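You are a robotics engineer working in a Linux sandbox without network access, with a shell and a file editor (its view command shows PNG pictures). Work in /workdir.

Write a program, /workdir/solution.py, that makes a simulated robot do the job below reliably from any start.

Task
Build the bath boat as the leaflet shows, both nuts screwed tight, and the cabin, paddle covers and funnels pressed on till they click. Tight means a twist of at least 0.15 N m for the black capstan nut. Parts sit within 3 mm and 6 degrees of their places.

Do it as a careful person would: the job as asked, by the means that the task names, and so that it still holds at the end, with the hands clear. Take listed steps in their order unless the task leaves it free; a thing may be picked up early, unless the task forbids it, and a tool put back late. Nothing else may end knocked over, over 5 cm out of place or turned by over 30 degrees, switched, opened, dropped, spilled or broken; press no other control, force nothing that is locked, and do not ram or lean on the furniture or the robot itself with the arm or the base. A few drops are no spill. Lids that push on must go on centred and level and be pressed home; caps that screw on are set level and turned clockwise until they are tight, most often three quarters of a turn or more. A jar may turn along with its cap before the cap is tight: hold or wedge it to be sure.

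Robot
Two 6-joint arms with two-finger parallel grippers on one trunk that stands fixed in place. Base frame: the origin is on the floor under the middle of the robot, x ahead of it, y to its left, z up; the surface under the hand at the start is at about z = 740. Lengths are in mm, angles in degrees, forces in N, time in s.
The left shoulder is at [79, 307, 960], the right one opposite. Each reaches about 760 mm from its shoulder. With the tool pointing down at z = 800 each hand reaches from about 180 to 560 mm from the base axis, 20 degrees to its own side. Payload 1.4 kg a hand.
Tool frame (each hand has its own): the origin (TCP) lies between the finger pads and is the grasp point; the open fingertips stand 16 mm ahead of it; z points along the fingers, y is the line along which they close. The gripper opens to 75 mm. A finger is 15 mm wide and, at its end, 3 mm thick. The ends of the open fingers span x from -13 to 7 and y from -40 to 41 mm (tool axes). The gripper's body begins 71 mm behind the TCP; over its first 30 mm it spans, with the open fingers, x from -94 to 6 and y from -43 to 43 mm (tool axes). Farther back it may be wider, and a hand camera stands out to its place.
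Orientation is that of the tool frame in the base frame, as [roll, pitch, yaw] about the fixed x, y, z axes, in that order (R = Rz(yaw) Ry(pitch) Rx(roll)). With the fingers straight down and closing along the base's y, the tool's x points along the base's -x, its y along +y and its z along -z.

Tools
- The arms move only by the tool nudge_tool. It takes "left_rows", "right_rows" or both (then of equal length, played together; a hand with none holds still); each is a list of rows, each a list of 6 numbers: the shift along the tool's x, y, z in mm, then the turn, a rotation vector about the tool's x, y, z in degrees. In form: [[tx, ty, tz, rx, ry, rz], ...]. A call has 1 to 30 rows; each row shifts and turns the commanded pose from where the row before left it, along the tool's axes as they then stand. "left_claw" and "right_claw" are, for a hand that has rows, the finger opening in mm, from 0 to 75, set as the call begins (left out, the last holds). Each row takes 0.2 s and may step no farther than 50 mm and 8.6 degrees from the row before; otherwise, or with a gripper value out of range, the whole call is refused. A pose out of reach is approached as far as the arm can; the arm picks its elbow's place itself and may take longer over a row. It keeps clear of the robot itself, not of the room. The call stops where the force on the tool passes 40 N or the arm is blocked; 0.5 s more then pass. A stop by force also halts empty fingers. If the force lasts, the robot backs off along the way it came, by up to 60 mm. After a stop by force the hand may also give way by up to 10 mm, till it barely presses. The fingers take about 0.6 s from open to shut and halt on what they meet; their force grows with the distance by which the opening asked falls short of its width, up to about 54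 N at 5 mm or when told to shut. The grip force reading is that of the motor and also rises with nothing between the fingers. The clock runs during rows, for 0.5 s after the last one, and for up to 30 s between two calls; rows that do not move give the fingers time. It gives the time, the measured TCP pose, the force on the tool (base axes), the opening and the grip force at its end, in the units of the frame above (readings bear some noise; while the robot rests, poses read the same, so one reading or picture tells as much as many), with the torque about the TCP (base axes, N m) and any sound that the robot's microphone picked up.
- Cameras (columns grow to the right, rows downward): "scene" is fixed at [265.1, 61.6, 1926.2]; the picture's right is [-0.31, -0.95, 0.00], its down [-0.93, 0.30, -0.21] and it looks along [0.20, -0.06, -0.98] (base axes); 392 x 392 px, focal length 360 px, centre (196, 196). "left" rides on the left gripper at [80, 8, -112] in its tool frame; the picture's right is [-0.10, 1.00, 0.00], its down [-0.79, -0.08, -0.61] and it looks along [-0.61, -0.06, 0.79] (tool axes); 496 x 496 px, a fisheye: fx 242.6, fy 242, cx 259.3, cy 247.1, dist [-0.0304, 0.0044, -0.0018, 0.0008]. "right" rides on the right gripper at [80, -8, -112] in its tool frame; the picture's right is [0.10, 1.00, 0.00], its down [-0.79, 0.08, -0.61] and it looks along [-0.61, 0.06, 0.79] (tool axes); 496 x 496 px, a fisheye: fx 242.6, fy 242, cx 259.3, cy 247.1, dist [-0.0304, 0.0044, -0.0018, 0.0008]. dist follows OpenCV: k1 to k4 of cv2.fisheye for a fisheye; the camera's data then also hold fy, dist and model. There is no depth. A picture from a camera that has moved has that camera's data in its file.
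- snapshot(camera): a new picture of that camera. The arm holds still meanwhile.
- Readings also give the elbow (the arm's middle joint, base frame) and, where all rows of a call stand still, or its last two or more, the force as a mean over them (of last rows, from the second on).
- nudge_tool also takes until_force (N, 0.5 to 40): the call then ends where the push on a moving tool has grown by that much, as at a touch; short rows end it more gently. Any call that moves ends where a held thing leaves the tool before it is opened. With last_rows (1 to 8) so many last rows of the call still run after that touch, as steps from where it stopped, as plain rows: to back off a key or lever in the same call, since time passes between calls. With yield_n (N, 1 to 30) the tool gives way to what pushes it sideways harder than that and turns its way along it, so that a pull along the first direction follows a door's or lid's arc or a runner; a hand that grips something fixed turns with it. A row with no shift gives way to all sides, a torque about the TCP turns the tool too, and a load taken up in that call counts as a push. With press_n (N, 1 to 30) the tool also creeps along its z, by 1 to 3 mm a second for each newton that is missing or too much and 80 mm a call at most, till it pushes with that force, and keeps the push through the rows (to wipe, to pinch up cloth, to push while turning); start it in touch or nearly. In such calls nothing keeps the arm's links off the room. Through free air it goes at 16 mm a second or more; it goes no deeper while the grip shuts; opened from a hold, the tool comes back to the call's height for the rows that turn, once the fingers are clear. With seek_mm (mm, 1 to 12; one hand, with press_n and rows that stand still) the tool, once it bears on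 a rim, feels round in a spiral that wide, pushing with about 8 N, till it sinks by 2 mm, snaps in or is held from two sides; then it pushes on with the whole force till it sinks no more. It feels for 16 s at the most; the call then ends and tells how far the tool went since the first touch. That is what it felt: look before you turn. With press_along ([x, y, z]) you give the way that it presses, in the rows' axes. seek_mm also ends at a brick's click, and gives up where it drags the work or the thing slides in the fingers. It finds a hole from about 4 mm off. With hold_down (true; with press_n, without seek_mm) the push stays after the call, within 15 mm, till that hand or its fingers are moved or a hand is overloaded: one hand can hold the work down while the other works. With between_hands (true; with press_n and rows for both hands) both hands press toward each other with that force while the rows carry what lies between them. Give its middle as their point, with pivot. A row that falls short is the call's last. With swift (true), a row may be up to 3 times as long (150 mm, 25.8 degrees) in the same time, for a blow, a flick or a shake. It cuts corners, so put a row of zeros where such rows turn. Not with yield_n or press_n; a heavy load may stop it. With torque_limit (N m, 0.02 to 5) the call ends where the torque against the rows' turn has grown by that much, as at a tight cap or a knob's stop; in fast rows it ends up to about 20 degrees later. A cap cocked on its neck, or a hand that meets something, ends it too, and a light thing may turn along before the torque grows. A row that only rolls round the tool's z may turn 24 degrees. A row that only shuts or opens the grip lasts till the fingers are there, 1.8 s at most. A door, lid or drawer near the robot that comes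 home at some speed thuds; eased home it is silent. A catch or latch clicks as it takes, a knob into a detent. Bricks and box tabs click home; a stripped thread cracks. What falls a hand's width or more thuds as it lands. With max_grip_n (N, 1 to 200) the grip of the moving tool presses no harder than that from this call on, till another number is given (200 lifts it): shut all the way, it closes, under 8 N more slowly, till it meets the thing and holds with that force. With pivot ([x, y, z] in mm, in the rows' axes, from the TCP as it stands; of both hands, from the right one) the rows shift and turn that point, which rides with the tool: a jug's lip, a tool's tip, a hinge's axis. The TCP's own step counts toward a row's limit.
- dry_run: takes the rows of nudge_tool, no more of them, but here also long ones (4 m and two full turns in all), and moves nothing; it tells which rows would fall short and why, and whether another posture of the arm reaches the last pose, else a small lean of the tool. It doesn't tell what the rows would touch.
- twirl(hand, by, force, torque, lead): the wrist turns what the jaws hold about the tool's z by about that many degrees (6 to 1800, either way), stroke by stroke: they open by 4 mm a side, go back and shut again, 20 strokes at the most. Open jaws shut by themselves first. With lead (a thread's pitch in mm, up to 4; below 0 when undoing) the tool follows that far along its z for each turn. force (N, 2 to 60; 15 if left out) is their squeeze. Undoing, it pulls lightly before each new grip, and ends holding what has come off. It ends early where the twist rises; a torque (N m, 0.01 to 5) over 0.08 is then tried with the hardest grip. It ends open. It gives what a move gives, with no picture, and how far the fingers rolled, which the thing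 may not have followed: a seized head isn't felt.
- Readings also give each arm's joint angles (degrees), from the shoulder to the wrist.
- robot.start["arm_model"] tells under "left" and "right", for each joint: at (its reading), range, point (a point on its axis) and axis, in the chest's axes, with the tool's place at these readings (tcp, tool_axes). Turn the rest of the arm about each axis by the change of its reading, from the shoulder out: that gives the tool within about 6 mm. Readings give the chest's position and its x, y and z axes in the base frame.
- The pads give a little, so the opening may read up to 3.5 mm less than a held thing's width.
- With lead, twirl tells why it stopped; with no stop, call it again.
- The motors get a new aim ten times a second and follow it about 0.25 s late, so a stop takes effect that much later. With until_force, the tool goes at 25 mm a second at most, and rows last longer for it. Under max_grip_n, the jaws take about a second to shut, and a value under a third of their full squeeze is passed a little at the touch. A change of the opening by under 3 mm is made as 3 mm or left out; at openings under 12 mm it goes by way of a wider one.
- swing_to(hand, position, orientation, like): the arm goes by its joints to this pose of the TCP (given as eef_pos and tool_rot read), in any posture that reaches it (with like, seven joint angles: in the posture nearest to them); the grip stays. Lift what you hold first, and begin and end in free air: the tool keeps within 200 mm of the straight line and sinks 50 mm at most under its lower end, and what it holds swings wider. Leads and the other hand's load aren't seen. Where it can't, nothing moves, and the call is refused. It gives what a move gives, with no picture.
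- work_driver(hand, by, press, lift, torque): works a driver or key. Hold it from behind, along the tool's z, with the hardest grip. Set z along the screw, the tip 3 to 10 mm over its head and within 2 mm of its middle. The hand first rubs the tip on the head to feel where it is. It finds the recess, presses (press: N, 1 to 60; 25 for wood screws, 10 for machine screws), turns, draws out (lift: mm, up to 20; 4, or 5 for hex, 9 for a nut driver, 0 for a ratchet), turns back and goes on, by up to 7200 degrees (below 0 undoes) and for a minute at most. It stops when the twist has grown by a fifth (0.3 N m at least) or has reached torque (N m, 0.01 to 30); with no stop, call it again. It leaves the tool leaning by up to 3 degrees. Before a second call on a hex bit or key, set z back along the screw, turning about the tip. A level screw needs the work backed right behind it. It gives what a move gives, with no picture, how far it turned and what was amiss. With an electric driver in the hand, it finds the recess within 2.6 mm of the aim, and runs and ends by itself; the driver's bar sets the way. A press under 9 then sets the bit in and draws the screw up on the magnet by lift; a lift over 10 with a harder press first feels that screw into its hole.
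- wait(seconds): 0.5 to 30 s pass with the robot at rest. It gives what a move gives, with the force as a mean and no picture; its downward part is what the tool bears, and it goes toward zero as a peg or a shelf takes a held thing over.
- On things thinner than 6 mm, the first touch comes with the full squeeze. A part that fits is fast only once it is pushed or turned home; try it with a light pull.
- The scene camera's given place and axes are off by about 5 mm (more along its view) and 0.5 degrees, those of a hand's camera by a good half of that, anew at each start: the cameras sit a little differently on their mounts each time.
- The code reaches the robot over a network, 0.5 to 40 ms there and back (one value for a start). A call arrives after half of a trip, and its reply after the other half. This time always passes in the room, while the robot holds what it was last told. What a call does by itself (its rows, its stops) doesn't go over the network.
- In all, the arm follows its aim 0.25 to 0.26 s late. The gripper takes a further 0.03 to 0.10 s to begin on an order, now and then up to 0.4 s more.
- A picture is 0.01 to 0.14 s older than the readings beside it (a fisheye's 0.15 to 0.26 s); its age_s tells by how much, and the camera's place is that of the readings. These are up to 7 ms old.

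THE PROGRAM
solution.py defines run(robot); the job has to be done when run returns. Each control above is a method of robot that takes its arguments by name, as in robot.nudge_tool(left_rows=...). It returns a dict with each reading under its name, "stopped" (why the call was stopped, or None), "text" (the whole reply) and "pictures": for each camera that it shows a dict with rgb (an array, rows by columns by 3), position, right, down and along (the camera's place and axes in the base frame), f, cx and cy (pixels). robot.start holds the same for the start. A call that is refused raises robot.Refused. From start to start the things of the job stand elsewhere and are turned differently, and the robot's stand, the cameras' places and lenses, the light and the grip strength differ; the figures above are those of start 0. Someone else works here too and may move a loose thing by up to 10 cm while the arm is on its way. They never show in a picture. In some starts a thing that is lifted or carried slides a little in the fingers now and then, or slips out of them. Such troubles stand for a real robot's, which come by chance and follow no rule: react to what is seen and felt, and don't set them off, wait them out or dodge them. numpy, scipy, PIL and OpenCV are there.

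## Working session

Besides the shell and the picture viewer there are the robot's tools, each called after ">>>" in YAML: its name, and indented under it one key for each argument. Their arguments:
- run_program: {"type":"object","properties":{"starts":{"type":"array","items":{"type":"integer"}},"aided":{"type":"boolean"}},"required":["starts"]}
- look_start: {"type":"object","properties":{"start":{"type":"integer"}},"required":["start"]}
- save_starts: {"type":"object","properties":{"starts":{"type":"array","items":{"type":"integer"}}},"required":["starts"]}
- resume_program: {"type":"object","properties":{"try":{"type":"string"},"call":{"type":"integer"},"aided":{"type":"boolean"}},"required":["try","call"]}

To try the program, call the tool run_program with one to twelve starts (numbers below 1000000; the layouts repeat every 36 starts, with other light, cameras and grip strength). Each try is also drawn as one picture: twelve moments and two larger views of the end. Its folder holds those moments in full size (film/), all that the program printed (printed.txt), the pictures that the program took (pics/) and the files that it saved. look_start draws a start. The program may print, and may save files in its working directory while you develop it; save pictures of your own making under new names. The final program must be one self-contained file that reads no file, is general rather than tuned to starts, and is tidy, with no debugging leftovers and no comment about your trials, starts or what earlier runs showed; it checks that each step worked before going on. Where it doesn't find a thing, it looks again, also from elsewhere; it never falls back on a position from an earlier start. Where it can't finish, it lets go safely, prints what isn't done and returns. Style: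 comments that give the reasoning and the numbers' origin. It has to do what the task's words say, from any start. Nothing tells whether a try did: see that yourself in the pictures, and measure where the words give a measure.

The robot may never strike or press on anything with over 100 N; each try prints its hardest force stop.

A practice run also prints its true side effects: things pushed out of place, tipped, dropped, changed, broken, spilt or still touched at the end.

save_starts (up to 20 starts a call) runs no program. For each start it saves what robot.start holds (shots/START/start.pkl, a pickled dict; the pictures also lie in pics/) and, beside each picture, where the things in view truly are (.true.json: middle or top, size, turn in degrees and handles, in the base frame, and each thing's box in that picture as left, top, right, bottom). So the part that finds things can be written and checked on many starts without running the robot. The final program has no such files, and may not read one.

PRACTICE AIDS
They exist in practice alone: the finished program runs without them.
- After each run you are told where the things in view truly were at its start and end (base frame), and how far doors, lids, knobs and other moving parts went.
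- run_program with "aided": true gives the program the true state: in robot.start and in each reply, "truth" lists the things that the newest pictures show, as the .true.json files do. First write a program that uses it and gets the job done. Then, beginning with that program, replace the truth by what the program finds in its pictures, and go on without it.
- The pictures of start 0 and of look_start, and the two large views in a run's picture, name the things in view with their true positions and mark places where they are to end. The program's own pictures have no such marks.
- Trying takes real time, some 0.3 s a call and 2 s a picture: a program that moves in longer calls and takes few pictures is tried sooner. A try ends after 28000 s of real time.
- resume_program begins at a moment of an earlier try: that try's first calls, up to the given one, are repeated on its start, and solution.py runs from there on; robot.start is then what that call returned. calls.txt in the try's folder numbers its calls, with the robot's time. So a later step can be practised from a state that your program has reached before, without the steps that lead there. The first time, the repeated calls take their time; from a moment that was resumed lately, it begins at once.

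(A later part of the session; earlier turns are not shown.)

```bash
cd /workdir; head -c 3000 runs/003_start0/printed.txt; ls -R runs/003_start0 | head -60; cat runs/003_start0/calls.txt
```

```text
/workdir/runs/003_start0 2 3.13.15 (main, Aug  5 2026, 12:25:43) [GCC 15.3.0] ['.link', 'solution.py', 'printed.txt', 'pics']
True
['Refused', 'start']
0.6993098258972168 dict_keys(['stopped', 'text', 't', 'left_eef_pos', 'left_tool_rot', 'left_force', 'left_torque', 'left_grip_width', 'left_grip_force', 'left_joint angles', 'left_elbow', 'right_eef_pos', 'right_tool_rot', 'right_force', 'right_torque', 'right_grip_width', 'right_grip_force', 'right_joint angles', 'right_elbow', "right joints allow a turn about the tool's z of", 'chest position', 'chest axes', 'pictures']) []
t: 1.6
left_eef_pos: [300.8, 401.0, 963.1]
left_tool_rot: [179.8, -0.1, -179.7]
left_force: [-0.4, -0.4, -0.5]
left_torque: [-0.01, 0.0, -0.02]
left_grip_width: 74.9
left_grip_force: 0.0
left_joint angles: [-19.4, 6.7, 0.0, 101.3, 72.0, 90.3, -19.1]
left_elbow: [107.9, 317.0, 1222.0]
right_eef_pos: [358.4, -256.1, 921.7]
right_tool_rot: [-179.5, 1.3, -180.0]
right_force: [-0.6, -0.3, 0.8]
right_torque: [-0.03, 0.04, 0.0]
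right_grip_width: 74.9
right_grip_force: 0.0
right_joint angles: [7.6, 16.0, 0.0, 99.4, 63.4, 90.6, 7.6]
right_elbow: [152.0, -288.1, 1214.0]
right joints allow a turn about the tool's z of: [110.0, -130.0]
chest position: [-0.2, 0.0, 960.0]
chest axes: [[1.0, 0.0, 0.0], [0.0, 1.0, 0.0], [0.0, 0.0, 1.0]]
0.3136904239654541 2.3 [358.4, -256.1, 921.8] [-179.5, 1.3, -180.0] [-0.2, 0.4, 0.6]
0.31197404861450195 3.0 [358.4, -256.1, 921.8] [-179.5, 1.3, -180.0] [0.1, -0.4, 0.2]
0.3211653232574463 3.8 [358.4, -256.1, 921.8] [-179.5, 1.3, -180.0] [0.3, -0.5, 0.4]
0.3223891258239746 4.5 [357.7, -255.5, 920.9] [-179.5, 1.3, -179.9] [1.0, 0.3, 1.0]
0.32907986640930176 5.2 [355.7, -255.8, 919.3] [-179.5, 0.9, -179.9] [1.1, 1.0, 0.1]
0.4320383071899414 6.0 [354.6, -255.8, 918.4] [-179.5, 0.7, -179.9] [1.5, 0.5, 0.4]
0.3185904026031494 6.7 [353.3, -255.5, 917.4] [-179.4, 0.4, -179.9] [0.6, 0.0, 1.2]
0.32228732109069824 7.4 [351.6, -256.1, 915.3] [-179.4, 0.2, -179.9] [2.0, 0.8, 0.2]
0.33576345443725586 8.2 [350.9, -256.1, 915.0] [-179.4, 0.1, -179.9] [1.4, 0.0, -0.3]
0.34186244010925293 8.9 [350.7, -256.0, 913.7] [-179.4, 0.1, -179.9] [2.6, 0.4, 1.1]
0.3430931568145752 9.6 [349.5, -256.2, 912.5] [-179.4, -0.1, -179.9] [2.8, 0.6, 0.5]
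0.33397459983825684 10.4 [349.3, -256.1, 912.4] [-179.3, -0.2, -179.9] [1.2, -0.1, 0.0]
0.4217090606689453 11.1 [349.3, -256.2, 912.3] [-179.3, -0.2, -179.9] [0.2, -0.4, 0.0]
0.3272414207458496 11.8 [349.1, -256.0, 912.3] [-179.3, -0.2, -179.8] [-0.4, 0.0, -0.8]
0.32826781272888184 12.6 [349.2, -256.4, 912.3] [-179.3, -0.2, -179.9] [-0.6, 0.4, -1.1]
0.32892441749572754 13.3 [349.8, -257.0, 912.7] [-179.3, -0.1, -179.9] [-2.1, -0.2, -0.6]
0.3329329490661621 14.0 [352.4, -256.5, 913.9] [-179.4, 0.4, -179.9] [-1.0, -0.6, -0.1]
0.337597131729126 14.7 [353.2, -256.6, 914.9] [-179.4, 0.5, 180.0] [-2.1, 0.0, -0.4]
0.3382844924926758 15.5 [354.6, -256.6, 915.1] [-179.5, 0.7, -180.0] [-1.9, 0.0, 0.0]
0.6593625545501709 dict_keys(['stopped', 'text', 'truns/003_start0:
calls.txt
film
film.png
pics
printed.txt
solution.py

runs/003_start0/film:
00_0s.png
01_0s.png
02_5s.png
03_5s.png
04_5s.png
05_10s.png
06_10s.png
07_15s.png
08_15s.png
09_15s.png
10_17s.png
11_17s.png

runs/003_start0/pics:
000_left.json
000_left.png
000_right.json
000_right.png
000_scene.json
000_scene.png
024_right.json
024_right.png
1 1.6 s nudge_tool
2 2.3 s nudge_tool
3 3.0 s nudge_tool
4 3.8 s nudge_tool
5 4.5 s nudge_tool
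6 5.2 s nudge_tool
7 6.0 s nudge_tool
8 6.7 s nudge_tool
9 7.4 s nudge_tool
10 8.2 s nudge_tool
11 8.9 s nudge_tool
12 9.6 s nudge_tool
13 10.4 s nudge_tool
14 11.1 s nudge_tool
15 11.8 s nudge_tool
16 12.6 s nudge_tool
17 13.3 s nudge_tool
18 14.0 s nudge_tool
19 14.7 s nudge_tool
20 15.5 s nudge_tool
21 15.5 s snapshot
22 15.5 s dry_run
23 17.1 s wait
```

View /workdir/runs/003_start0/film.png

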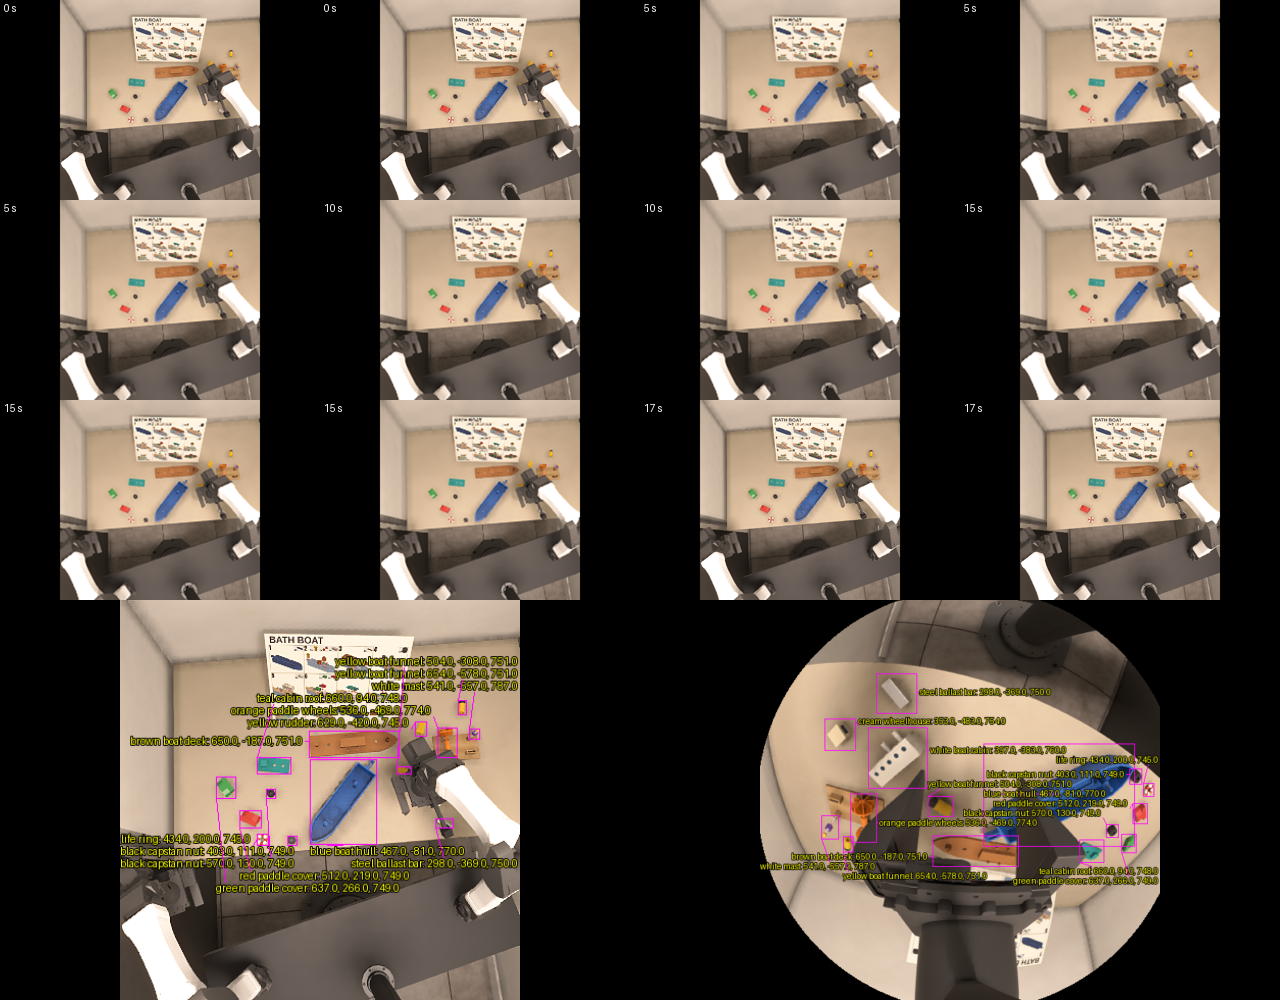

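```bash
cd /workdir; mkdir -p dev; cat > dev/lib.py <<'E'
import numpy as np, pickle, os, cv2
from scipy.spatial.transform import Rotation as Rot
np.set_printoptions(precision=2, suppress=True, linewidth=160)
def rv(v): return Rot.from_rotvec(np.asarray(v,float),degrees=True).as_matrix()
def lg(R): return Rot.from_matrix(R).as_rotvec(degrees=True)
def mk(R=np.eye(3),p=(0,0,0)):
    T=np.eye(4);T[:3,:3]=R;T[:3,3]=p;return T
def inv(T): return mk(T[:3,:3].T,-T[:3,:3].T@T[:3,3])
def Rx(a): return rv([a,0,0])
def Ry(a): return rv([0,a,0])
def Rz(a): return rv([0,0,a])
def unit(v): v=np.asarray(v,float); return v/np.linalg.norm(v)
DOWN=np.diag([-1.,1,-1])
def pose(r,h): return mk(Rot.from_euler('xyz',r[h+'_tool_rot'],degrees=True).as_matrix(),r[h+'_eef_pos'])
J=[0,1,3,4,5,6]
class Kin:
    def __init__(s,start,h):
        m=start['arm_model'][h]; C=mk(np.array(start['chest axes']).T,start['chest position'])
        s.q0=np.array(m['at'])[J]; s.rng=np.array(m['range'])[J]
        s.pt=np.array(m['point'])[J]@C[:3,:3].T+C[:3,3]; s.ax=np.array([unit(a) for a in np.array(m['axis'])[J]@C[:3,:3].T])
        s.T0=C@mk(Rot.from_matrix(np.array(m['tool_axes']).T).as_matrix(),m['tcp'])
    def fk(s,q,jac=False):
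        T=np.eye(4);P=[];A=[]
        for i in range(6):
            P.append(T[:3,:3]@s.pt[i]+T[:3,3]);A.append(T[:3,:3]@s.ax[i])
            R=cv2.Rodrigues(s.ax[i]*np.radians(q[i]-s.q0[i]))[0]; T=T@mk(R,s.pt[i]-R@s.pt[i])
        T=T@s.T0
        if not jac: return T
        A=np.array(A);P=np.array(P)
        return T,np.vstack([np.cross(A,T[:3,3]-P).T*np.pi/180,A.T])
    def ik(s,T,q=None):
        q=np.array(s.q0 if q is None else q,float)
        for _ in range(60):
            F,Jm=s.fk(q,True); e=np.r_[T[:3,3]-F[:3,3],lg(T[:3,:3]@F[:3,:3].T)]
            if np.abs(e).max()<1e-3: return q,True
            W=np.array([1,1,1,3,3,3.]); A=Jm*W[:,None]
            d=np.linalg.solve(A.T@A+0.01*np.eye(6),A.T@(e*W)); q=q+d*min(1,20/np.abs(d).max())
        return q,False
    def margin(s,q): return float(np.min(np.minimum(q-s.rng[:,0],s.rng[:,1]-q)))
class Arm:
    def __init__(s,robot,h,st=None):
        s.rb=robot;s.h=h;s.r=robot.start;s.k=Kin(st or robot.start,h);s.cmd=pose(s.r,h);s.log=[];s.pics=[]
    @property
    def T(s): return pose(s.r,s.h)
    @property
    def q(s): return np.array(s.r[s.h+'_joint angles'])[J]
    def rows(s,Ts,**kw):
        for i in range(0,len(Ts),30):
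            rows=[];c=s.cmd
            for T in Ts[i:i+30]:
                D=inv(c)@T;rows.append([float(x) for x in np.r_[D[:3,3],lg(D[:3,:3])]]);c=T
            k={(s.h+'_claw' if a=='claw' else a):b for a,b in kw.items()}
            s.r=s.rb.nudge_tool(**{s.h+'_rows':rows},**k);s.cmd=c
            s.log.append((c.copy(),{a:b for a,b in s.r.items() if a!='pictures'}))
            if s.r['stopped']: print('STOP',s.r['stopped']); s.cmd=s.T; break
        return s.r
    def line(s,T,step=40,ang=8,**kw):
        A=s.cmd;w=lg(T[:3,:3]@A[:3,:3].T);d=T[:3,3]-A[:3,3]
        n=max(1,int(np.ceil(max(np.linalg.norm(d)/step,np.linalg.norm(w)/ang))))
        return s.rows([mk(rv(w*i/n)@A[:3,:3],A[:3,3]+d*i/n) for i in range(1,n+1)],**kw)
    def joint(s,T,**kw):
        q0,_=s.k.ik(s.cmd,s.q);q1,ok=s.k.ik(T,q0)
        if not ok or s.k.margin(q1)<0: print('unreachable',q1,ok); return None
        n=1
        while True:
            Ts=[s.k.fk(q0+(q1-q0)*i/n) for i in range(n+1)]
            if all(np.linalg.norm(a[:3,3]-b[:3,3])<45 and np.linalg.norm(lg(a[:3,:3].T@b[:3,:3]))<8.3 for a,b in zip(Ts,Ts[1:])): break
            n+=1
        return s.rows(Ts[1:],**kw)
    def snap(s,tag='',cam=None):
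        s.r=s.rb.wait(seconds=0.5)
        p=s.rb.snapshot(camera=cam or s.h)['pictures'][cam or s.h]
        p=dict(p);p['T']=s.T;p['q']=s.q;p['tag']=tag;p['hand']=s.h;p['grip']=s.r[s.h+'_grip_width']
        s.pics.append(p);return p
    def save(s):
        pickle.dump((s.log,s.pics),open(s.h+'.pkl','wb'))
def look_pose(cam,target,yaw=0,off=20,h='right'):
    """tool pose with camera at cam, target 'off' degrees from the tool z toward the fingers"""
    d=unit(np.array(target,float)-cam); hz=Rz(yaw)@np.array([1.,0,0])
    y=unit(np.cross([0,0,1],hz)); y=unit(y-d*(y@d)); x=np.cross(y,d)
    R=np.c_[x,y,d]@Ry(off)
    return mk(R,np.array(cam)-R@np.array([80,-8 if h=='right' else 8,-112.]))
E
python3 - <<'E'
import sys;sys.path.insert(0,'/workdir/dev')
from lib import *
from scipy.optimize import least_squares
d=pickle.load(open('/workdir/shots/0/start.pkl','rb'));p=d['pictures']['scene']
def ray(u,v): return p['along']+(u-p['cx'])/p['f']*p['right']+(v-p['cy'])/p['f']*p['down']
def at(u,v,z): r=ray(u,v);return p['position']+r*(z-p['position'][2])/r[2]
a,b=at(150,121,742),at(275,122,742);print(a,b,np.linalg.norm(a-b))
for z in (850,900,950,1000): c,e=at(141,33,z),at(289,36,z);print(z,c,e,np.linalg.norm(c-e))
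for s in (0,1,2):
  d=pickle.load(open(f'/workdir/shots/{s}/start.pkl','rb'))
  for h in ('left','right'):
    k=Kin(d,h);print(k.fk(np.array([0,0,90,90,90,0.]))[:3].ravel(), k.ik(mk(DOWN,[450,0,760]))[0])
E
```

```text
[806.88  55.68 742.  ] [ 668.12 -360.32  742.  ] 438.53388990494915
850 [1070.73   -4.7   850.  ] [ 906.33 -475.05  850.  ] 498.2510402515421
900 [1033.3    -1.62  900.  ] [ 876.54 -450.11  900.  ] 475.10241359053384
950 [995.87   1.46 950.  ] [ 846.74 -425.18  950.  ] 451.9537869295256
1000 [ 958.44    4.54 1000.  ] [ 816.95 -400.25 1000.  ] 428.8051602685173
[  -1.     -0.      0.    280.84   -0.      1.      0.    299.99   -0.      0.     -1.   1043.67] [34.64 76.26 32.6  71.14 89.99 34.64]
[  -1.     -0.     -0.    280.78   -0.      1.     -0.   -300.02    0.     -0.     -1.   1043.65] [34.64 76.38 32.33 71.29 90.   34.64]
[  -1.      0.      0.    281.07    0.      1.      0.    299.85   -0.      0.     -1.   1043.74] [34.65 76.1  32.95 70.96 90.   34.65]
[  -1.     -0.     -0.    281.17   -0.      1.      0.   -300.17    0.      0.     -1.   1043.74] [34.68 76.22 32.67 71.1  90.   34.68]
[  -1.     -0.      0.    281.     -0.      1.     -0.    299.88   -0.     -0.     -1.   1043.7 ] [34.65 76.19 32.73 71.08 90.   34.64]
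[  -1.      0.     -0.    281.      0.      1.      0.   -300.08    0.      0.     -1.   1043.65] [34.66 76.28 32.52 71.19 90.   34.66]
```

```bash
cd /workdir; cat > solution.py <<'E'
import sys;sys.path.insert(0,'/workdir/dev')
from lib import *
def run(robot):
    A=Arm(robot,'right')
    o=np.array([807,56,742.]);ex=np.array([-139,-416,0.]);ey=np.array([158,-49,246.]);n=unit(np.cross(ex,ey));print(n)
    for v in (0.78,0.48,0.22):
        for u in (0.86,0.62,0.38,0.14)[::(1 if v!=0.48 else -1)]:
            t=o+u*ex+v*ey
            T=look_pose(t+unit(n+[0,0,0.15])*185,t,yaw=-18,off=5)
            print(u,v,T[:3,3])
            if A.joint(T) is not None: A.snap(f'{u} {v}')
    A.save()
E
```

```text
(no output)
```

>>> run_program:
  starts: [0]

```text
start 0: the program ran to its end; ended at 0 s after 0 calls; force stops 0; side effects: none; picture: runs/004_start0/film.png
truly, at the start (base frame, mm): blue boat hull middle [467.0, -81.0, 770.0], turned 124.0 degrees; steel ballast bar middle [298.0, -369.0, 750.0], turned 36.0 degrees; orange paddle wheels middle [536.0, -469.0, 774.0], turned -103.0 degrees; yellow rudder middle [629.0, -420.0, 745.0], turned -129.0 degrees; brown boat deck middle [650.0, -187.0, 751.0], turned -103.0 degrees; teal cabin roof middle [660.0, 94.0, 748.0], turned 66.0 degrees; cream wheelhouse middle [353.0, -483.0, 754.0], turned -149.0 degrees; white mast middle [541.0, -557.0, 787.0], turned -103.0 degrees; life ring middle [434.0, 200.0, 745.0], turned -47.0 degrees; black capstan nut middle [403.0, 111.0, 749.0], turned 9.0 degrees; black capstan nut middle [570.0, 130.0, 749.0], turned 51.0 degrees; red paddle cover middle [512.0, 219.0, 749.0], turned -133.0 degrees; green paddle cover middle [637.0, 266.0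, 749.0], turned -160.0 degrees; white boat cabin middle [397.0, -383.0, 760.0], turned -51.0 degrees; yellow boat funnel middle [654.0, -578.0, 751.0], turned -171.0 degrees; yellow boat funnel middle [504.0, -308.0, 751.0], turned 155.0 degrees
truly, at the end (base frame, mm): blue boat hull middle [467.0, -81.0, 770.0], turned 124.0 degrees; steel ballast bar middle [298.0, -369.0, 750.0], turned 36.0 degrees; orange paddle wheels middle [536.0, -469.0, 774.0], turned -103.0 degrees; yellow rudder middle [629.0, -420.0, 745.0], turned -129.0 degrees; brown boat deck middle [650.0, -187.0, 751.0], turned -103.0 degrees; teal cabin roof middle [660.0, 94.0, 748.0], turned 66.0 degrees; cream wheelhouse middle [353.0, -483.0, 754.0], turned -149.0 degrees; white mast middle [541.0, -557.0, 787.0], turned -103.0 degrees; life ring middle [434.0, 200.0, 745.0], turned -47.0 degrees; black capstan nut middle [403.0, 111.0, 749.0], turned 9.0 degrees; black capstan nut middle [570.0, 130.0, 749.0], turned 51.0 degrees; red paddle cover middle [512.0, 219.0, 749.0], turned -133.0 degrees; green paddle cover middle [637.0, 266.0, 749.0], turned -160.0 degrees; white boat cabin middle [397.0, -383.0, 760.0], turned -51.0 degrees; yellow boat funnel middle [654.0, -578.0, 751.0], turned -171.0 degrees; yellow boat funnel middle [504.0, -308.0, 751.0], turned 155.0 degrees
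[-0.79  0.26  0.56]
0.86 0.78 [ 808.42 -330.39 1030.18]
unreachable [ -0.3   67.47  10.58  51.35 102.25  11.6 ] False
0.62 0.78 [ 841.78 -230.55 1030.18]
unreachable [  7.79  68.92  10.58  49.64 107.25  16.8 ] False
0.38 0.78 [ 875.14 -130.71 1030.18]
unreachable [ 14.85  70.54  10.58  47.91 111.09  21.34] False
0.14 0.78 [ 908.5   -30.87 1030.18]
unreachable [ 20.86  72.13  10.58  46.56 113.71  25.32] False
0.14 0.48 [861.1  -16.17 956.38]
unreachable [ 23.14  76.62  10.58  44.37 115.73  27.78] False
0.38 0.48 [ 827.74 -116.01  956.38]
unreachable [ 16.97  75.06  10.58  46.44 112.95  23.79] False
0.62 0.48 [ 794.38 -215.85  956.38]
unreachable [  9.61  73.4   10.58  48.87 108.78  19.  ] False
0.86 0.48 [ 761.02 -315.69  956.38]
unreachable [  1.04  71.92  10.58  50.94 103.36  13.23] False
0.86 0.22 [ 719.94 -302.95  892.42]
unreachable [  2.4   76.49  10.85  49.66 104.47  14.83] False
0.62 0.22 [ 753.3  -203.11  892.42]
unreachable [ 11.41  78.    10.58  47.82 110.18  21.16] False
0.38 0.22 [ 786.66 -103.27  892.42]
unreachable [ 19.02  79.52  10.58  45.23 114.51  26.25] False
0.14 0.22 [820.02  -3.43 892.42]
unreachable [ 25.29  80.97  10.58  42.63 117.42  30.26] False
```

```bash
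cd /workdir; cat >> dev/lib.py <<'E'
def best_view(k,h,target,n,dist,q0,aim=(0,0,1.),cost=None):
    from scipy.optimize import minimize
    c=np.array([80,-8 if h=='right' else 8,-112.]);aim=unit(aim)
    def f(q):
        T=k.fk(q);C=T[:3,:3]@c+T[:3,3];d=target-C;L=np.linalg.norm(d)
        e=(T[:3,:3]@aim)@d/L
        return ((L-dist)/30)**2+400*(1-e)+ 10*(1+d@n/L)+ (cost(T,q) if cost else 0)
    r=minimize(f,q0,bounds=[(a+4,b-4) for a,b in k.rng+np.array([[0,0],[0,0],[10,0],[0,0],[0,0],[0,0]])],method='SLSQP',options=dict(ftol=1e-9,maxiter=300,eps=1e-3))
    return k.fk(r.x),r.x,r.fun
E
cat > solution.py <<'E'
import sys;sys.path.insert(0,'/workdir/dev')
from lib import *
def run(robot):
    A=Arm(robot,'right')
    o=np.array([807,56,742.]);ex=np.array([-139,-416,0.]);ey=np.array([158,-49,246.]);n=unit(np.cross(ex,ey));print(n)
    for v in (0.78,0.48,0.22):
        for u in (0.86,0.62,0.38,0.14)[::(1 if v!=0.48 else -1)]:
            t=o+u*ex+v*ey
            T,q,f=best_view(A.k,'right',t,n,180,np.array([10,70,30,20,90,0.]),aim=(-0.05,0,1),cost=lambda T,q:max(0,50-(T[:3,3]-o)@n)**2+max(0,860-T[2,3])**2)
            print(u,v,T[:3,3],q,f,np.linalg.norm(T[:3,:3]@[80,-8,-112]+T[:3,3]-t))
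            if A.joint(T) is not None: A.snap(f'{u} {v}')
    A.save()
E
```

```text
(no output)
```

>>> run_program:
  starts: [0]

```text
start 0: the program ran to its end; ended at 32 s after 36 calls; force stops 0; side effects: none; picture: runs/005_start0/film.png
truly, at the start (base frame, mm): blue boat hull middle [467.0, -81.0, 770.0], turned 124.0 degrees; steel ballast bar middle [298.0, -369.0, 750.0], turned 36.0 degrees; orange paddle wheels middle [536.0, -469.0, 774.0], turned -103.0 degrees; yellow rudder middle [629.0, -420.0, 745.0], turned -129.0 degrees; brown boat deck middle [650.0, -187.0, 751.0], turned -103.0 degrees; teal cabin roof middle [660.0, 94.0, 748.0], turned 66.0 degrees; cream wheelhouse middle [353.0, -483.0, 754.0], turned -149.0 degrees; white mast middle [541.0, -557.0, 787.0], turned -103.0 degrees; life ring middle [434.0, 200.0, 745.0], turned -47.0 degrees; black capstan nut middle [403.0, 111.0, 749.0], turned 9.0 degrees; black capstan nut middle [570.0, 130.0, 749.0], turned 51.0 degrees; red paddle cover middle [512.0, 219.0, 749.0], turned -133.0 degrees; green paddle cover middle [637.0, 266.0, 749.0], turned -160.0 degrees; white boat cabin middle [397.0, -383.0, 760.0], turned -51.0 degrees; yellow boat funnel middle [654.0, -578.0, 751.0], turned -171.0 degrees; yellow boat funnel middle [504.0, -308.0, 751.0], turned 155.0 degrees
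truly, at the end (base frame, mm): blue boat hull middle [467.0, -81.0, 770.0], turned 124.0 degrees; steel ballast bar middle [298.0, -369.0, 750.0], turned 36.0 degrees; orange paddle wheels middle [536.0, -469.0, 774.0], turned -103.0 degrees; yellow rudder middle [629.0, -420.0, 745.0], turned -129.0 degrees; brown boat deck middle [650.0, -187.0, 751.0], turned -103.0 degrees; teal cabin roof middle [660.0, 94.0, 748.0], turned 66.0 degrees; cream wheelhouse middle [353.0, -483.0, 754.0], turned -149.0 degrees; white mast middle [541.0, -557.0, 787.0], turned -103.0 degrees; life ring middle [434.0, 200.0, 745.0], turned -47.0 degrees; black capstan nut middle [403.0, 111.0, 749.0], turned 9.0 degrees; black capstan nut middle [570.0, 130.0, 749.0], turned 51.0 degrees; red paddle cover middle [512.0, 219.0, 749.0], turned -133.0 degrees; green paddle cover middle [637.0, 266.0, 749.0], turned -160.0 degrees; white boat cabin middle [397.0, -383.0, 760.0], turned -51.0 degrees; yellow boat funnel middle [654.0, -578.0, 751.0], turned -171.0 degrees; yellow boat funnel middle [504.0, -308.0, 751.0], turned 155.0 degrees
[-0.79  0.26  0.56]
0.86 0.78 [ 733.16 -392.68  964.08] [-10.49  49.63  64.03   9.6   93.76 105.56] 4.4351778308585735e-05 180.04469048066298
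0.62 0.78 [ 775.36 -295.51  977.67] [ -0.28  66.38  26.74  31.59 102.03  98.83] 6.216571515318937e-05 180.03135458835743
0.38 0.78 [ 797.99 -194.35  959.52] [  9.68  77.07  16.    26.84 110.33 114.  ] 0.05023313273882928 181.379534416717
0.14 0.78 [809.03 -97.95 938.96] [ 17.62  87.07  16.     0.01 115.14 114.  ] 1.4171225444567117 203.86598406617986
0.14 0.48 [785.05 -83.69 885.98] [ 19.65  86.25  16.    15.93 117.22 114.  ] 0.14922345169087725 183.29568124390926
0.38 0.48 [ 771.03 -179.82  917.45] [ 11.14  76.78  16.85  33.87 111.31  93.3 ] 1.3155528348062355e-05 180.08980508862484
0.62 0.48 [ 757.73 -267.94  939.99] [  3.04  72.34  16.76  38.1  105.04  63.56] 3.3719568572953876e-05 180.06039308622832
0.86 0.48 [ 739.03 -350.36  952.09] [-4.15 68.11 20.18 38.79 99.94 39.53] 5.204690415505211e-05 179.85772142509617
0.86 0.22 [ 718.85 -290.3   891.75] [  5.25  64.38  38.67  27.88 109.43   6.41] 0.003618335719063982 179.7319478828597
0.62 0.22 [ 738.95 -223.79  892.56] [  9.42  73.82  20.92  35.19 111.15  35.8 ] 3.453663170715946e-05 180.02749598288375
0.38 0.22 [ 751.15 -154.44  877.02] [ 14.27  78.99  17.06  33.69 113.82  69.62] 5.073449262786886e-05 180.01040894148613
0.14 0.22 [759.59 -65.26 859.99] [ 21.85  83.3   20.59  18.24 119.16  86.97] 0.1528693552882746 187.0578326931214
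```

```bash
cd /workdir; cat >> dev/lib.py <<'E'
def proj(p,X):
    X=np.asarray(X,float)-p['position'];x,y,z=X@p['right'],X@p['down'],X@p['along']
    if 'dist' not in p: return np.stack([p['cx']+p['f']*x/z,p['cy']+p['f']*y/z],-1)
    r=np.hypot(x,y)+1e-9;th=np.arctan2(r,z);k=p['dist'];t2=th*th
    d=th*(1+t2*(k[0]+t2*(k[1]+t2*(k[2]+t2*k[3]))))/r
    return np.stack([p['cx']+p['f']*x*d,p['cy']+p['fy']*y*d],-1)
def ray(p,uv):
    uv=np.asarray(uv,float)
    x=(uv[...,0]-p['cx'])/p['f'];y=(uv[...,1]-p['cy'])/p.get('fy',p['f'])
    if 'dist' in p:
        rd=np.hypot(x,y)+1e-9;th=rd.copy();k=p['dist']
        for _ in range(8): t2=th*th;th=rd/(1+t2*(k[0]+t2*(k[1]+t2*(k[2]+t2*k[3]))))
        x,y,z=x*np.sin(th)/rd,y*np.sin(th)/rd,np.cos(th)
    else: z=np.ones_like(x)
    r=x[...,None]*p['right']+y[...,None]*p['down']+z[...,None]*p['along']
    return r/np.linalg.norm(r,axis=-1,keepdims=True)
def virt(p,target,up=(0,0,1),half=70,N=500):
    d=np.array(target,float)-p['position'];L=np.linalg.norm(d);d/=L;r=unit(np.cross(d,up));dn=np.cross(d,r)
    g=np.linspace(-half,half,N);X=np.array(target)+g[None,:,None]*r+g[:,None,None]*dn
    m=proj(p,X).astype(np.float32);return cv2.remap(p['rgb'],m[...,0],m[...,1],cv2.INTER_LANCZOS4)
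def grid(ims,n):
    ims=list(ims)
    while len(ims)%n: ims.append(np.zeros_like(ims[0]))
    return np.vstack([np.hstack(ims[i:i+n]) for i in range(0,len(ims),n)])
def out(im,name='m'): cv2.imwrite(f'/workdir/tmp/{name}.png',np.ascontiguousarray(im[:,:,::-1]))
E
python3 - <<'E'
import sys;sys.path.insert(0,'/workdir/dev')
from lib import *
log,pics=pickle.load(open('/workdir/runs/005_start0/right.pkl','rb'))
o=np.array([807,56,742.]);ex=np.array([-139,-416,0.]);ey=np.array([158,-49,246.])
ims={}
for p in pics:
    u,v=map(float,p['tag'].split());ims[(-v,u)]=virt(p,o+u*ex+v*ey,half=75,N=480)
L=[ims[k] for k in sorted(ims)]
out(grid(L,4))
E
```

```text
(no output)
```

View /workdir/tmp/m.png

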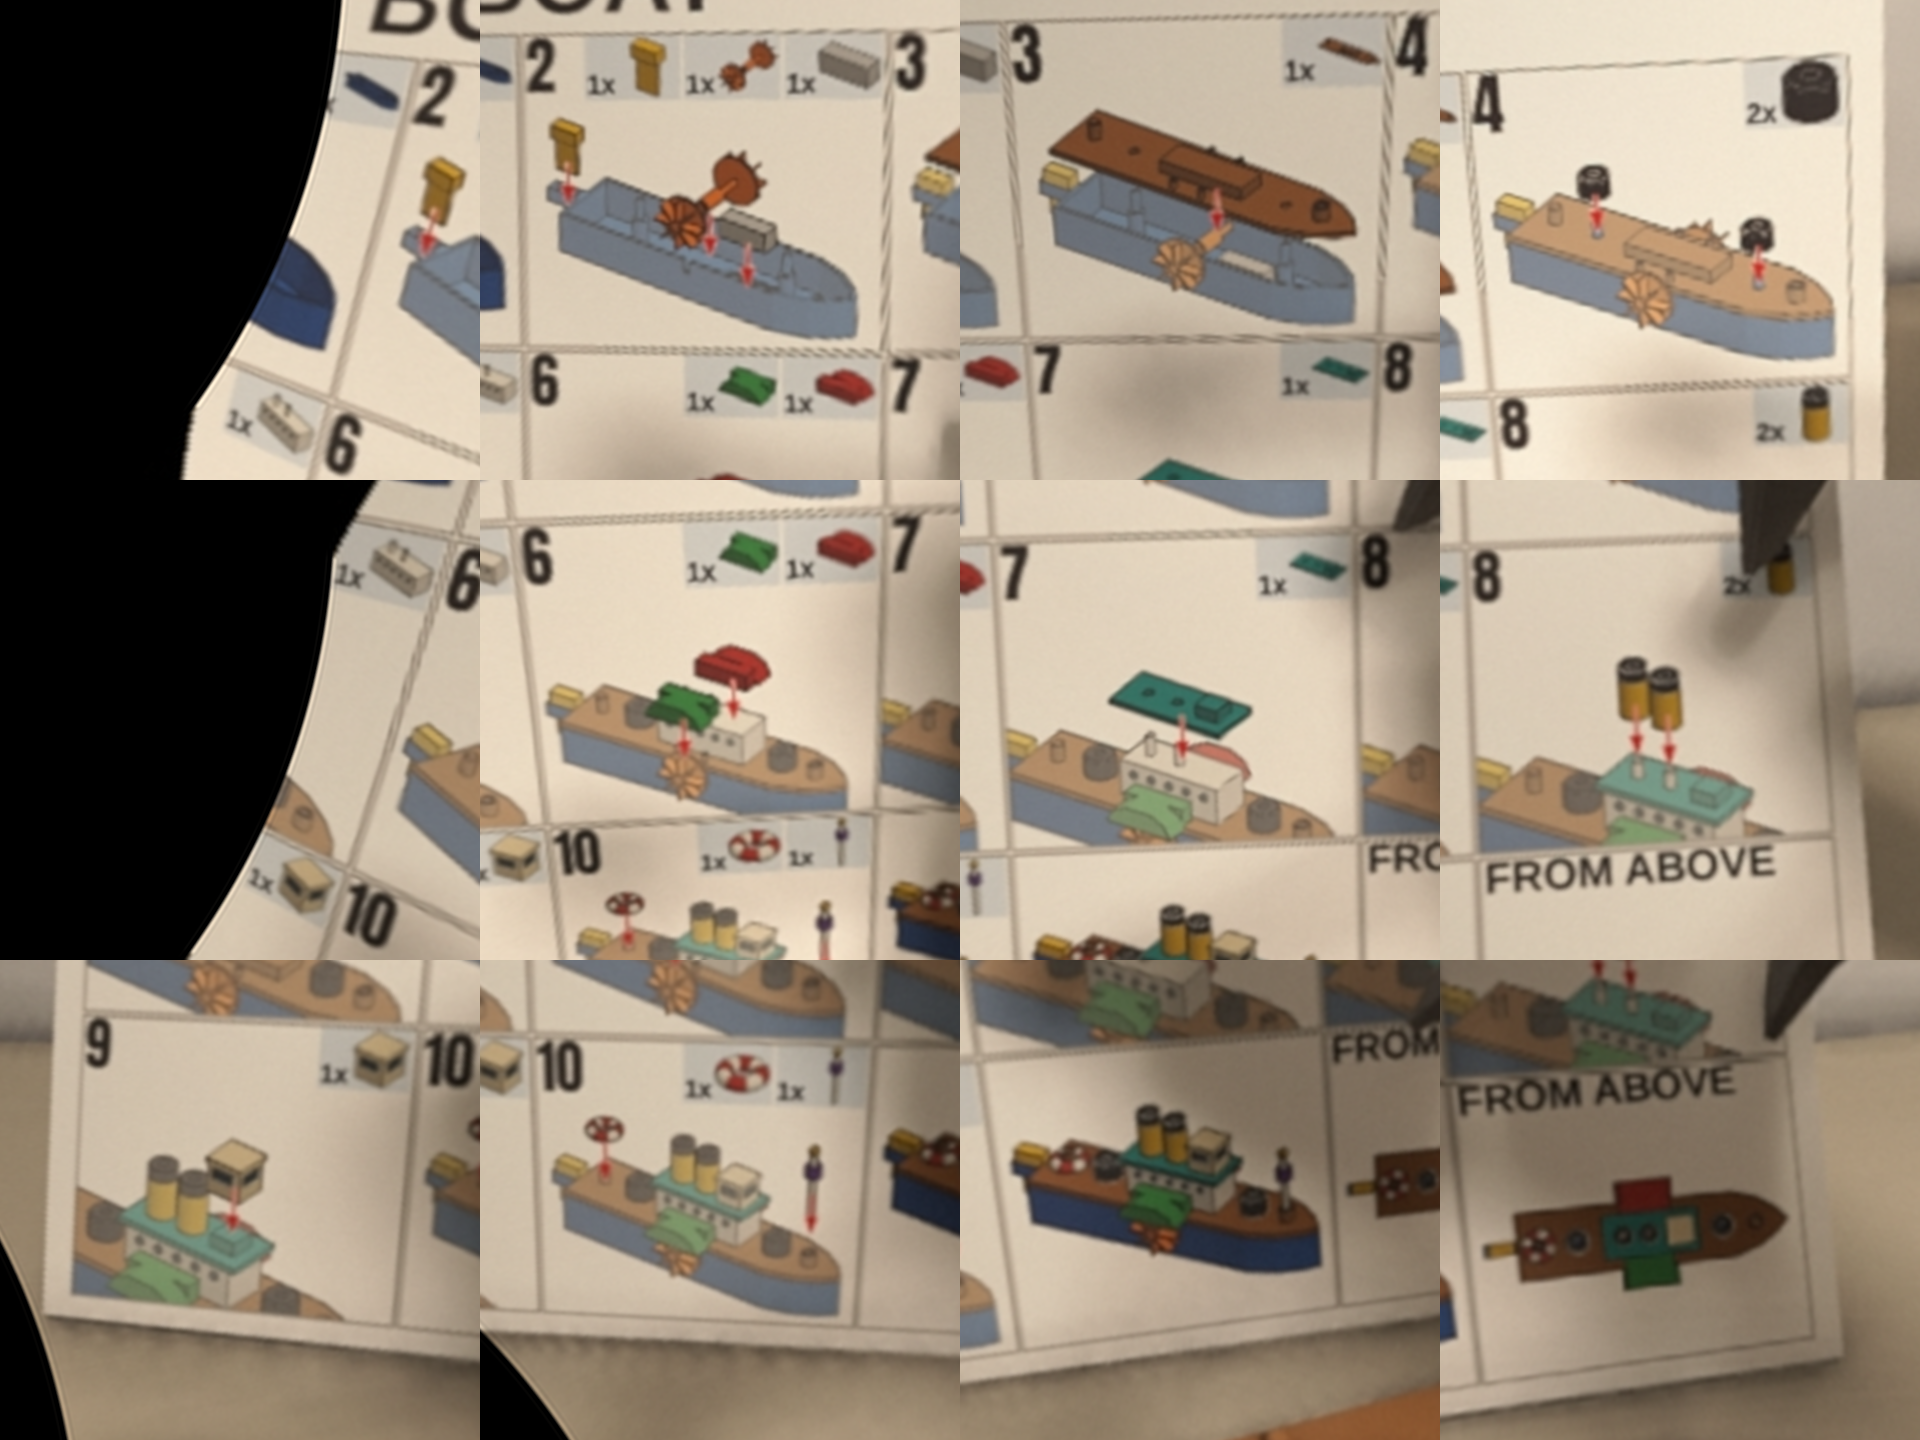

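```bash
cd /workdir; cat >> dev/lib.py <<'E'
import json
def truth(s):
    th={}
    for c in ['scene','left','right']:
        for t in json.load(open(f'/workdir/shots/{s}/pics/000_{c}.true.json'))['things']: th[(t['name'],tuple(t['centre']))]=t
    return [th[k] for k in sorted(th)]
HANDPTS=np.array([[x,y,16] for x in(-13,7) for y in(-41,41)]+[[x,y,-71] for x in(-94,6) for y in(-45,45)]+[[80+a,b,-112+c] for a in(-20,25) for b in(-28,28) for c in(-25,22)],float)
def jpath(A,qs,**kw):
    q0,_=A.k.ik(A.cmd,A.q);Ts=[]
    for q1 in qs:
        n=1
        while True:
            P=[A.k.fk(q0+(q1-q0)*i/n) for i in range(n+1)]
            if all(np.linalg.norm(a[:3,3]-b[:3,3])<45 and np.linalg.norm(lg(a[:3,:3].T@b[:3,:3]))<8.3 for a,b in zip(P,P[1:])): break
            n+=1
        Ts+=P[1:];q0=q1
    return A.rows(Ts,**kw)
def survey(A,t,az,el,dist,floor,tag):
    n=Rz(az)@np.array([np.cos(np.radians(el)),0,np.sin(np.radians(el))]);t=np.array(t,float)
    best=None
    for r in (-90,0,90):
        c=lambda T,q:np.sum(np.maximum(0,floor-(HANDPTS@T[2,:3]+T[2,3]))**2)/4+40*(1+unit(t-T[:3,:3]@[80,0,-112]-T[:3,3])@n)+max(0,170-T[0,3])**2/10+max(0,q[2]-140)**2
        x=best_view(A.k,A.h,t,n,dist,np.array([0,50,70,40,90,r*1.]),aim=(-0.05,0,1),cost=c)
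        if best is None or x[2]<best[2]: best=x
    T,q,f=best;up=np.array([0,-14,0,0,0,0.])
    q0,_=A.k.ik(A.cmd,A.q)
    jpath(A,[q0+up,q+up,q]);p=A.snap(tag);p['target']=t;print(tag,az,el,q,round(f,1),np.linalg.norm(p['position']-t))
E
cat > solution.py <<'E'
import sys;sys.path.insert(0,'/workdir/dev')
from lib import *
def run(robot):
    L=Arm(robot,'left');R=Arm(robot,'right')
    L.joint(mk(DOWN,[300,380,980]));R.joint(mk(DOWN,[300,-380,980]))
    for t in truth(2):
        c=np.array(t['centre']);nm=t['name'].split()[-1]
        if nm in('hull','deck'): continue
        A=L if c[1]>0 else R
        rad=np.degrees(np.arctan2(c[1]-(300 if A is L else -300),c[0]-60))
        fl=max(t['foot_top_z'][1]+22,790)
        if c[1]<0: fl=max(fl,850 if np.linalg.norm(c[:2]-[424,-386])<150 else 805)
        if abs(c[1])<200: fl=max(fl,820)
        for az,el in((180,80),(180,40),(100,40),(-100,40),(0,55)):
            survey(A,c,rad+az,el,100,fl,f'{nm}{int(c[0])}')
    L.joint(mk(DOWN,[300,380,980]));R.joint(mk(DOWN,[300,-380,980]))
    for t in truth(2):
        c=np.array(t['centre']);nm=t['name'].split()[-1]
        if nm not in('hull','deck'): continue
        for s in (-140,-70,0,70,130):
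            X=c+Rz(t['yaw'])@[s,0,0];A=L if X[1]>0 else R
            if s==0: R.joint(mk(DOWN,[300,-380,980]))
            for az,el in((180,80),(180,40),(90,45),(-90,45),(0,55)):
                survey(A,X,az,el,110,825,f'{nm}{s}')
        L.joint(mk(DOWN,[300,380,980]))
    L.save();R.save()
E
```

```text
(no output)
```

>>> run_program:
  starts: [2]

```text
start 2: the program ran to its end; ended at 674 s after 389 calls; force stops 0; side effects: none; picture: runs/006_start2/film.png
truly, at the start (base frame, mm): blue boat hull middle [298.0, 32.0, 770.0], turned 83.0 degrees; steel ballast bar middle [295.0, -239.0, 750.0], turned 156.0 degrees; orange paddle wheels middle [403.0, -301.0, 774.0], turned -93.0 degrees; yellow rudder middle [465.0, -172.0, 745.0], turned -102.0 degrees; brown boat deck middle [502.0, 30.0, 751.0], turned 85.0 degrees; teal cabin roof middle [226.0, 281.0, 748.0], turned -69.0 degrees; cream wheelhouse middle [646.0, -349.0, 754.0], turned -90.0 degrees; white mast middle [424.0, -386.0, 787.0], turned -93.0 degrees; life ring middle [233.0, 451.0, 745.0], turned 153.0 degrees; black capstan nut middle [410.0, 78.0, 749.0], turned -145.0 degrees; black capstan nut middle [207.0, 375.0, 749.0], turned 167.0 degrees; red paddle cover middle [509.0, 277.0, 749.0], turned 116.0 degrees; green paddle cover middle [400.0, 362.0, 749.0], turned 101.0 degrees; white boat cabin middle [262.0, -391.0, 760.0], turned 108.0 degrees; yellow boat funnel middle [335.0, -496.0, 751.0], turned 49.0 degrees; yellow boat funnel middle [399.0, -131.0, 751.0], turned -143.0 degrees
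truly, at the end (base frame, mm): blue boat hull middle [298.0, 32.0, 770.0], turned 83.0 degrees; steel ballast bar middle [295.0, -239.0, 750.0], turned 156.0 degrees; orange paddle wheels middle [403.0, -301.0, 774.0], turned -93.0 degrees; yellow rudder middle [465.0, -172.0, 745.0], turned -102.0 degrees; brown boat deck middle [492.0, 73.0, 751.0], turned 85.0 degrees; teal cabin roof middle [226.0, 281.0, 748.0], turned -69.0 degrees; cream wheelhouse middle [646.0, -349.0, 754.0], turned -90.0 degrees; white mast middle [424.0, -386.0, 787.0], turned -93.0 degrees; life ring middle [233.0, 451.0, 745.0], turned 153.0 degrees; black capstan nut middle [410.0, 78.0, 749.0], turned -145.0 degrees; black capstan nut middle [207.0, 375.0, 749.0], turned 167.0 degrees; red paddle cover middle [509.0, 277.0, 749.0], turned 116.0 degrees; green paddle cover middle [400.0, 362.0, 749.0], turned 101.0 degrees; white boat cabin middle [262.0, -391.0, 760.0], turned 108.0 degrees; yellow boat funnel middle [335.0, -496.0, 751.0], turned 49.0 degrees; yellow boat funnel middle [399.0, -131.0, 751.0], turned -143.0 degrees
ull70 0 55 [  40.03   33.38   94.46   76.84   64.51 -114.  ] 3.3 353.74391400679514
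hull130 180 80 [ 26.57  17.85 115.92  30.    95.76  19.2 ] 4.0 409.56462018121186
hull130 180 40 [ 35.56   3.54 140.1    3.6  113.48  27.82] 2.2 412.3978303219152
hull130 90 45 [ 18.39   7.01 137.46  20.25  44.77 -68.9 ] 0.9 425.1940326283158
hull130 -90 45 [ 35.52  24.26 111.95  61.85 129.29 114.  ] 1.7 425.3993689543503
hull130 0 55 [  32.47   30.21   99.45   77.01   67.91 -114.  ] 3.9 348.2455545461553
deck-140 180 80 [23.29 54.22 56.48 50.64 95.95 17.42] 6.7 197.37543022995698
deck-140 180 40 [ 28.63  29.79 110.46  -4.57 108.32  17.88] 3.1 167.3532031174683
deck-140 90 45 [ 30.86  62.18  46.12  84.   132.94 108.03] 4.0 175.1395618651489
deck-140 -90 45 [ 15.62  40.87  86.64  38.63  44.43 -70.89] 3.1 169.9108637411544
deck-140 0 55 [  25.84   56.3    52.21   84.     68.06 -114.  ] 8.9 200.82995018924103
deck-70 180 80 [29.9  70.85 24.43 66.2  98.42 23.81] 6.7 197.3041535706384
deck-70 180 40 [ 36.09  37.68  96.57   3.54 113.5   23.78] 3.1 168.03302950900323
deck-70 90 45 [ 36.83  66.31  36.11  84.   131.22 108.01] 6.3 179.93750674598144
deck-70 -90 45 [ 23.6   45.55  79.02  34.43  46.7  -60.76] 3.1 175.0277267237505
deck-70 0 55 [  33.42   60.77   43.54   84.     70.26 -114.  ] 9.2 205.83784831383113
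deck0 180 80 [ 30.68  70.26  25.97  63.57 100.19  26.1 ] 6.8 543.9001378929775
deck0 180 40 [ 36.61  39.65  93.09   5.17 113.74  24.06] 3.1 544.7368722603603
deck0 90 45 [ 24.37  47.52  75.56  35.16  47.03 -59.6 ] 3.1 546.8622038502934
deck0 -90 45 [ 37.3   66.96  34.39  84.   130.8  109.77] 6.9 546.8031638533193
deck0 0 55 [  34.18   61.94   41.07   84.     70.97 -114.  ] 9.7 439.0522861801313
deck70 180 80 [23.34 62.4  40.96 58.41 96.4  18.91] 6.7 493.3296872265129
deck70 180 40 [ 28.59  33.48 104.3   -2.06 108.41  17.98] 3.1 509.296223679292
deck70 90 45 [ 16.14  45.36  78.7   42.11  44.42 -70.93] 3.1 479.028438560776
deck70 -90 45 [ 30.78  66.64  37.11  84.   133.57 101.82] 4.6 596.4489845956152
deck70 0 55 [  25.88   59.08   47.08   84.     67.94 -114.  ] 9.3 536.9058600015248
deck130 180 80 [17.32 54.91 55.33 50.15 93.26  9.32] 6.7 590.4149978483005
deck130 180 40 [ 20.79  29.79 110.88  -6.52 102.77  12.14] 3.1 590.8808584589461
deck130 90 45 [  8.73  45.37  78.27  49.56  43.19 -80.62] 3.1 587.44839451267
deck130 -90 45 [ 25.09  63.43  44.55  84.   135.42 106.81] 3.5 578.2098560761752
deck130 0 55 [  20.35   56.63   51.26   84.     70.58 -114.  ] 9.8 515.6394111315736
```

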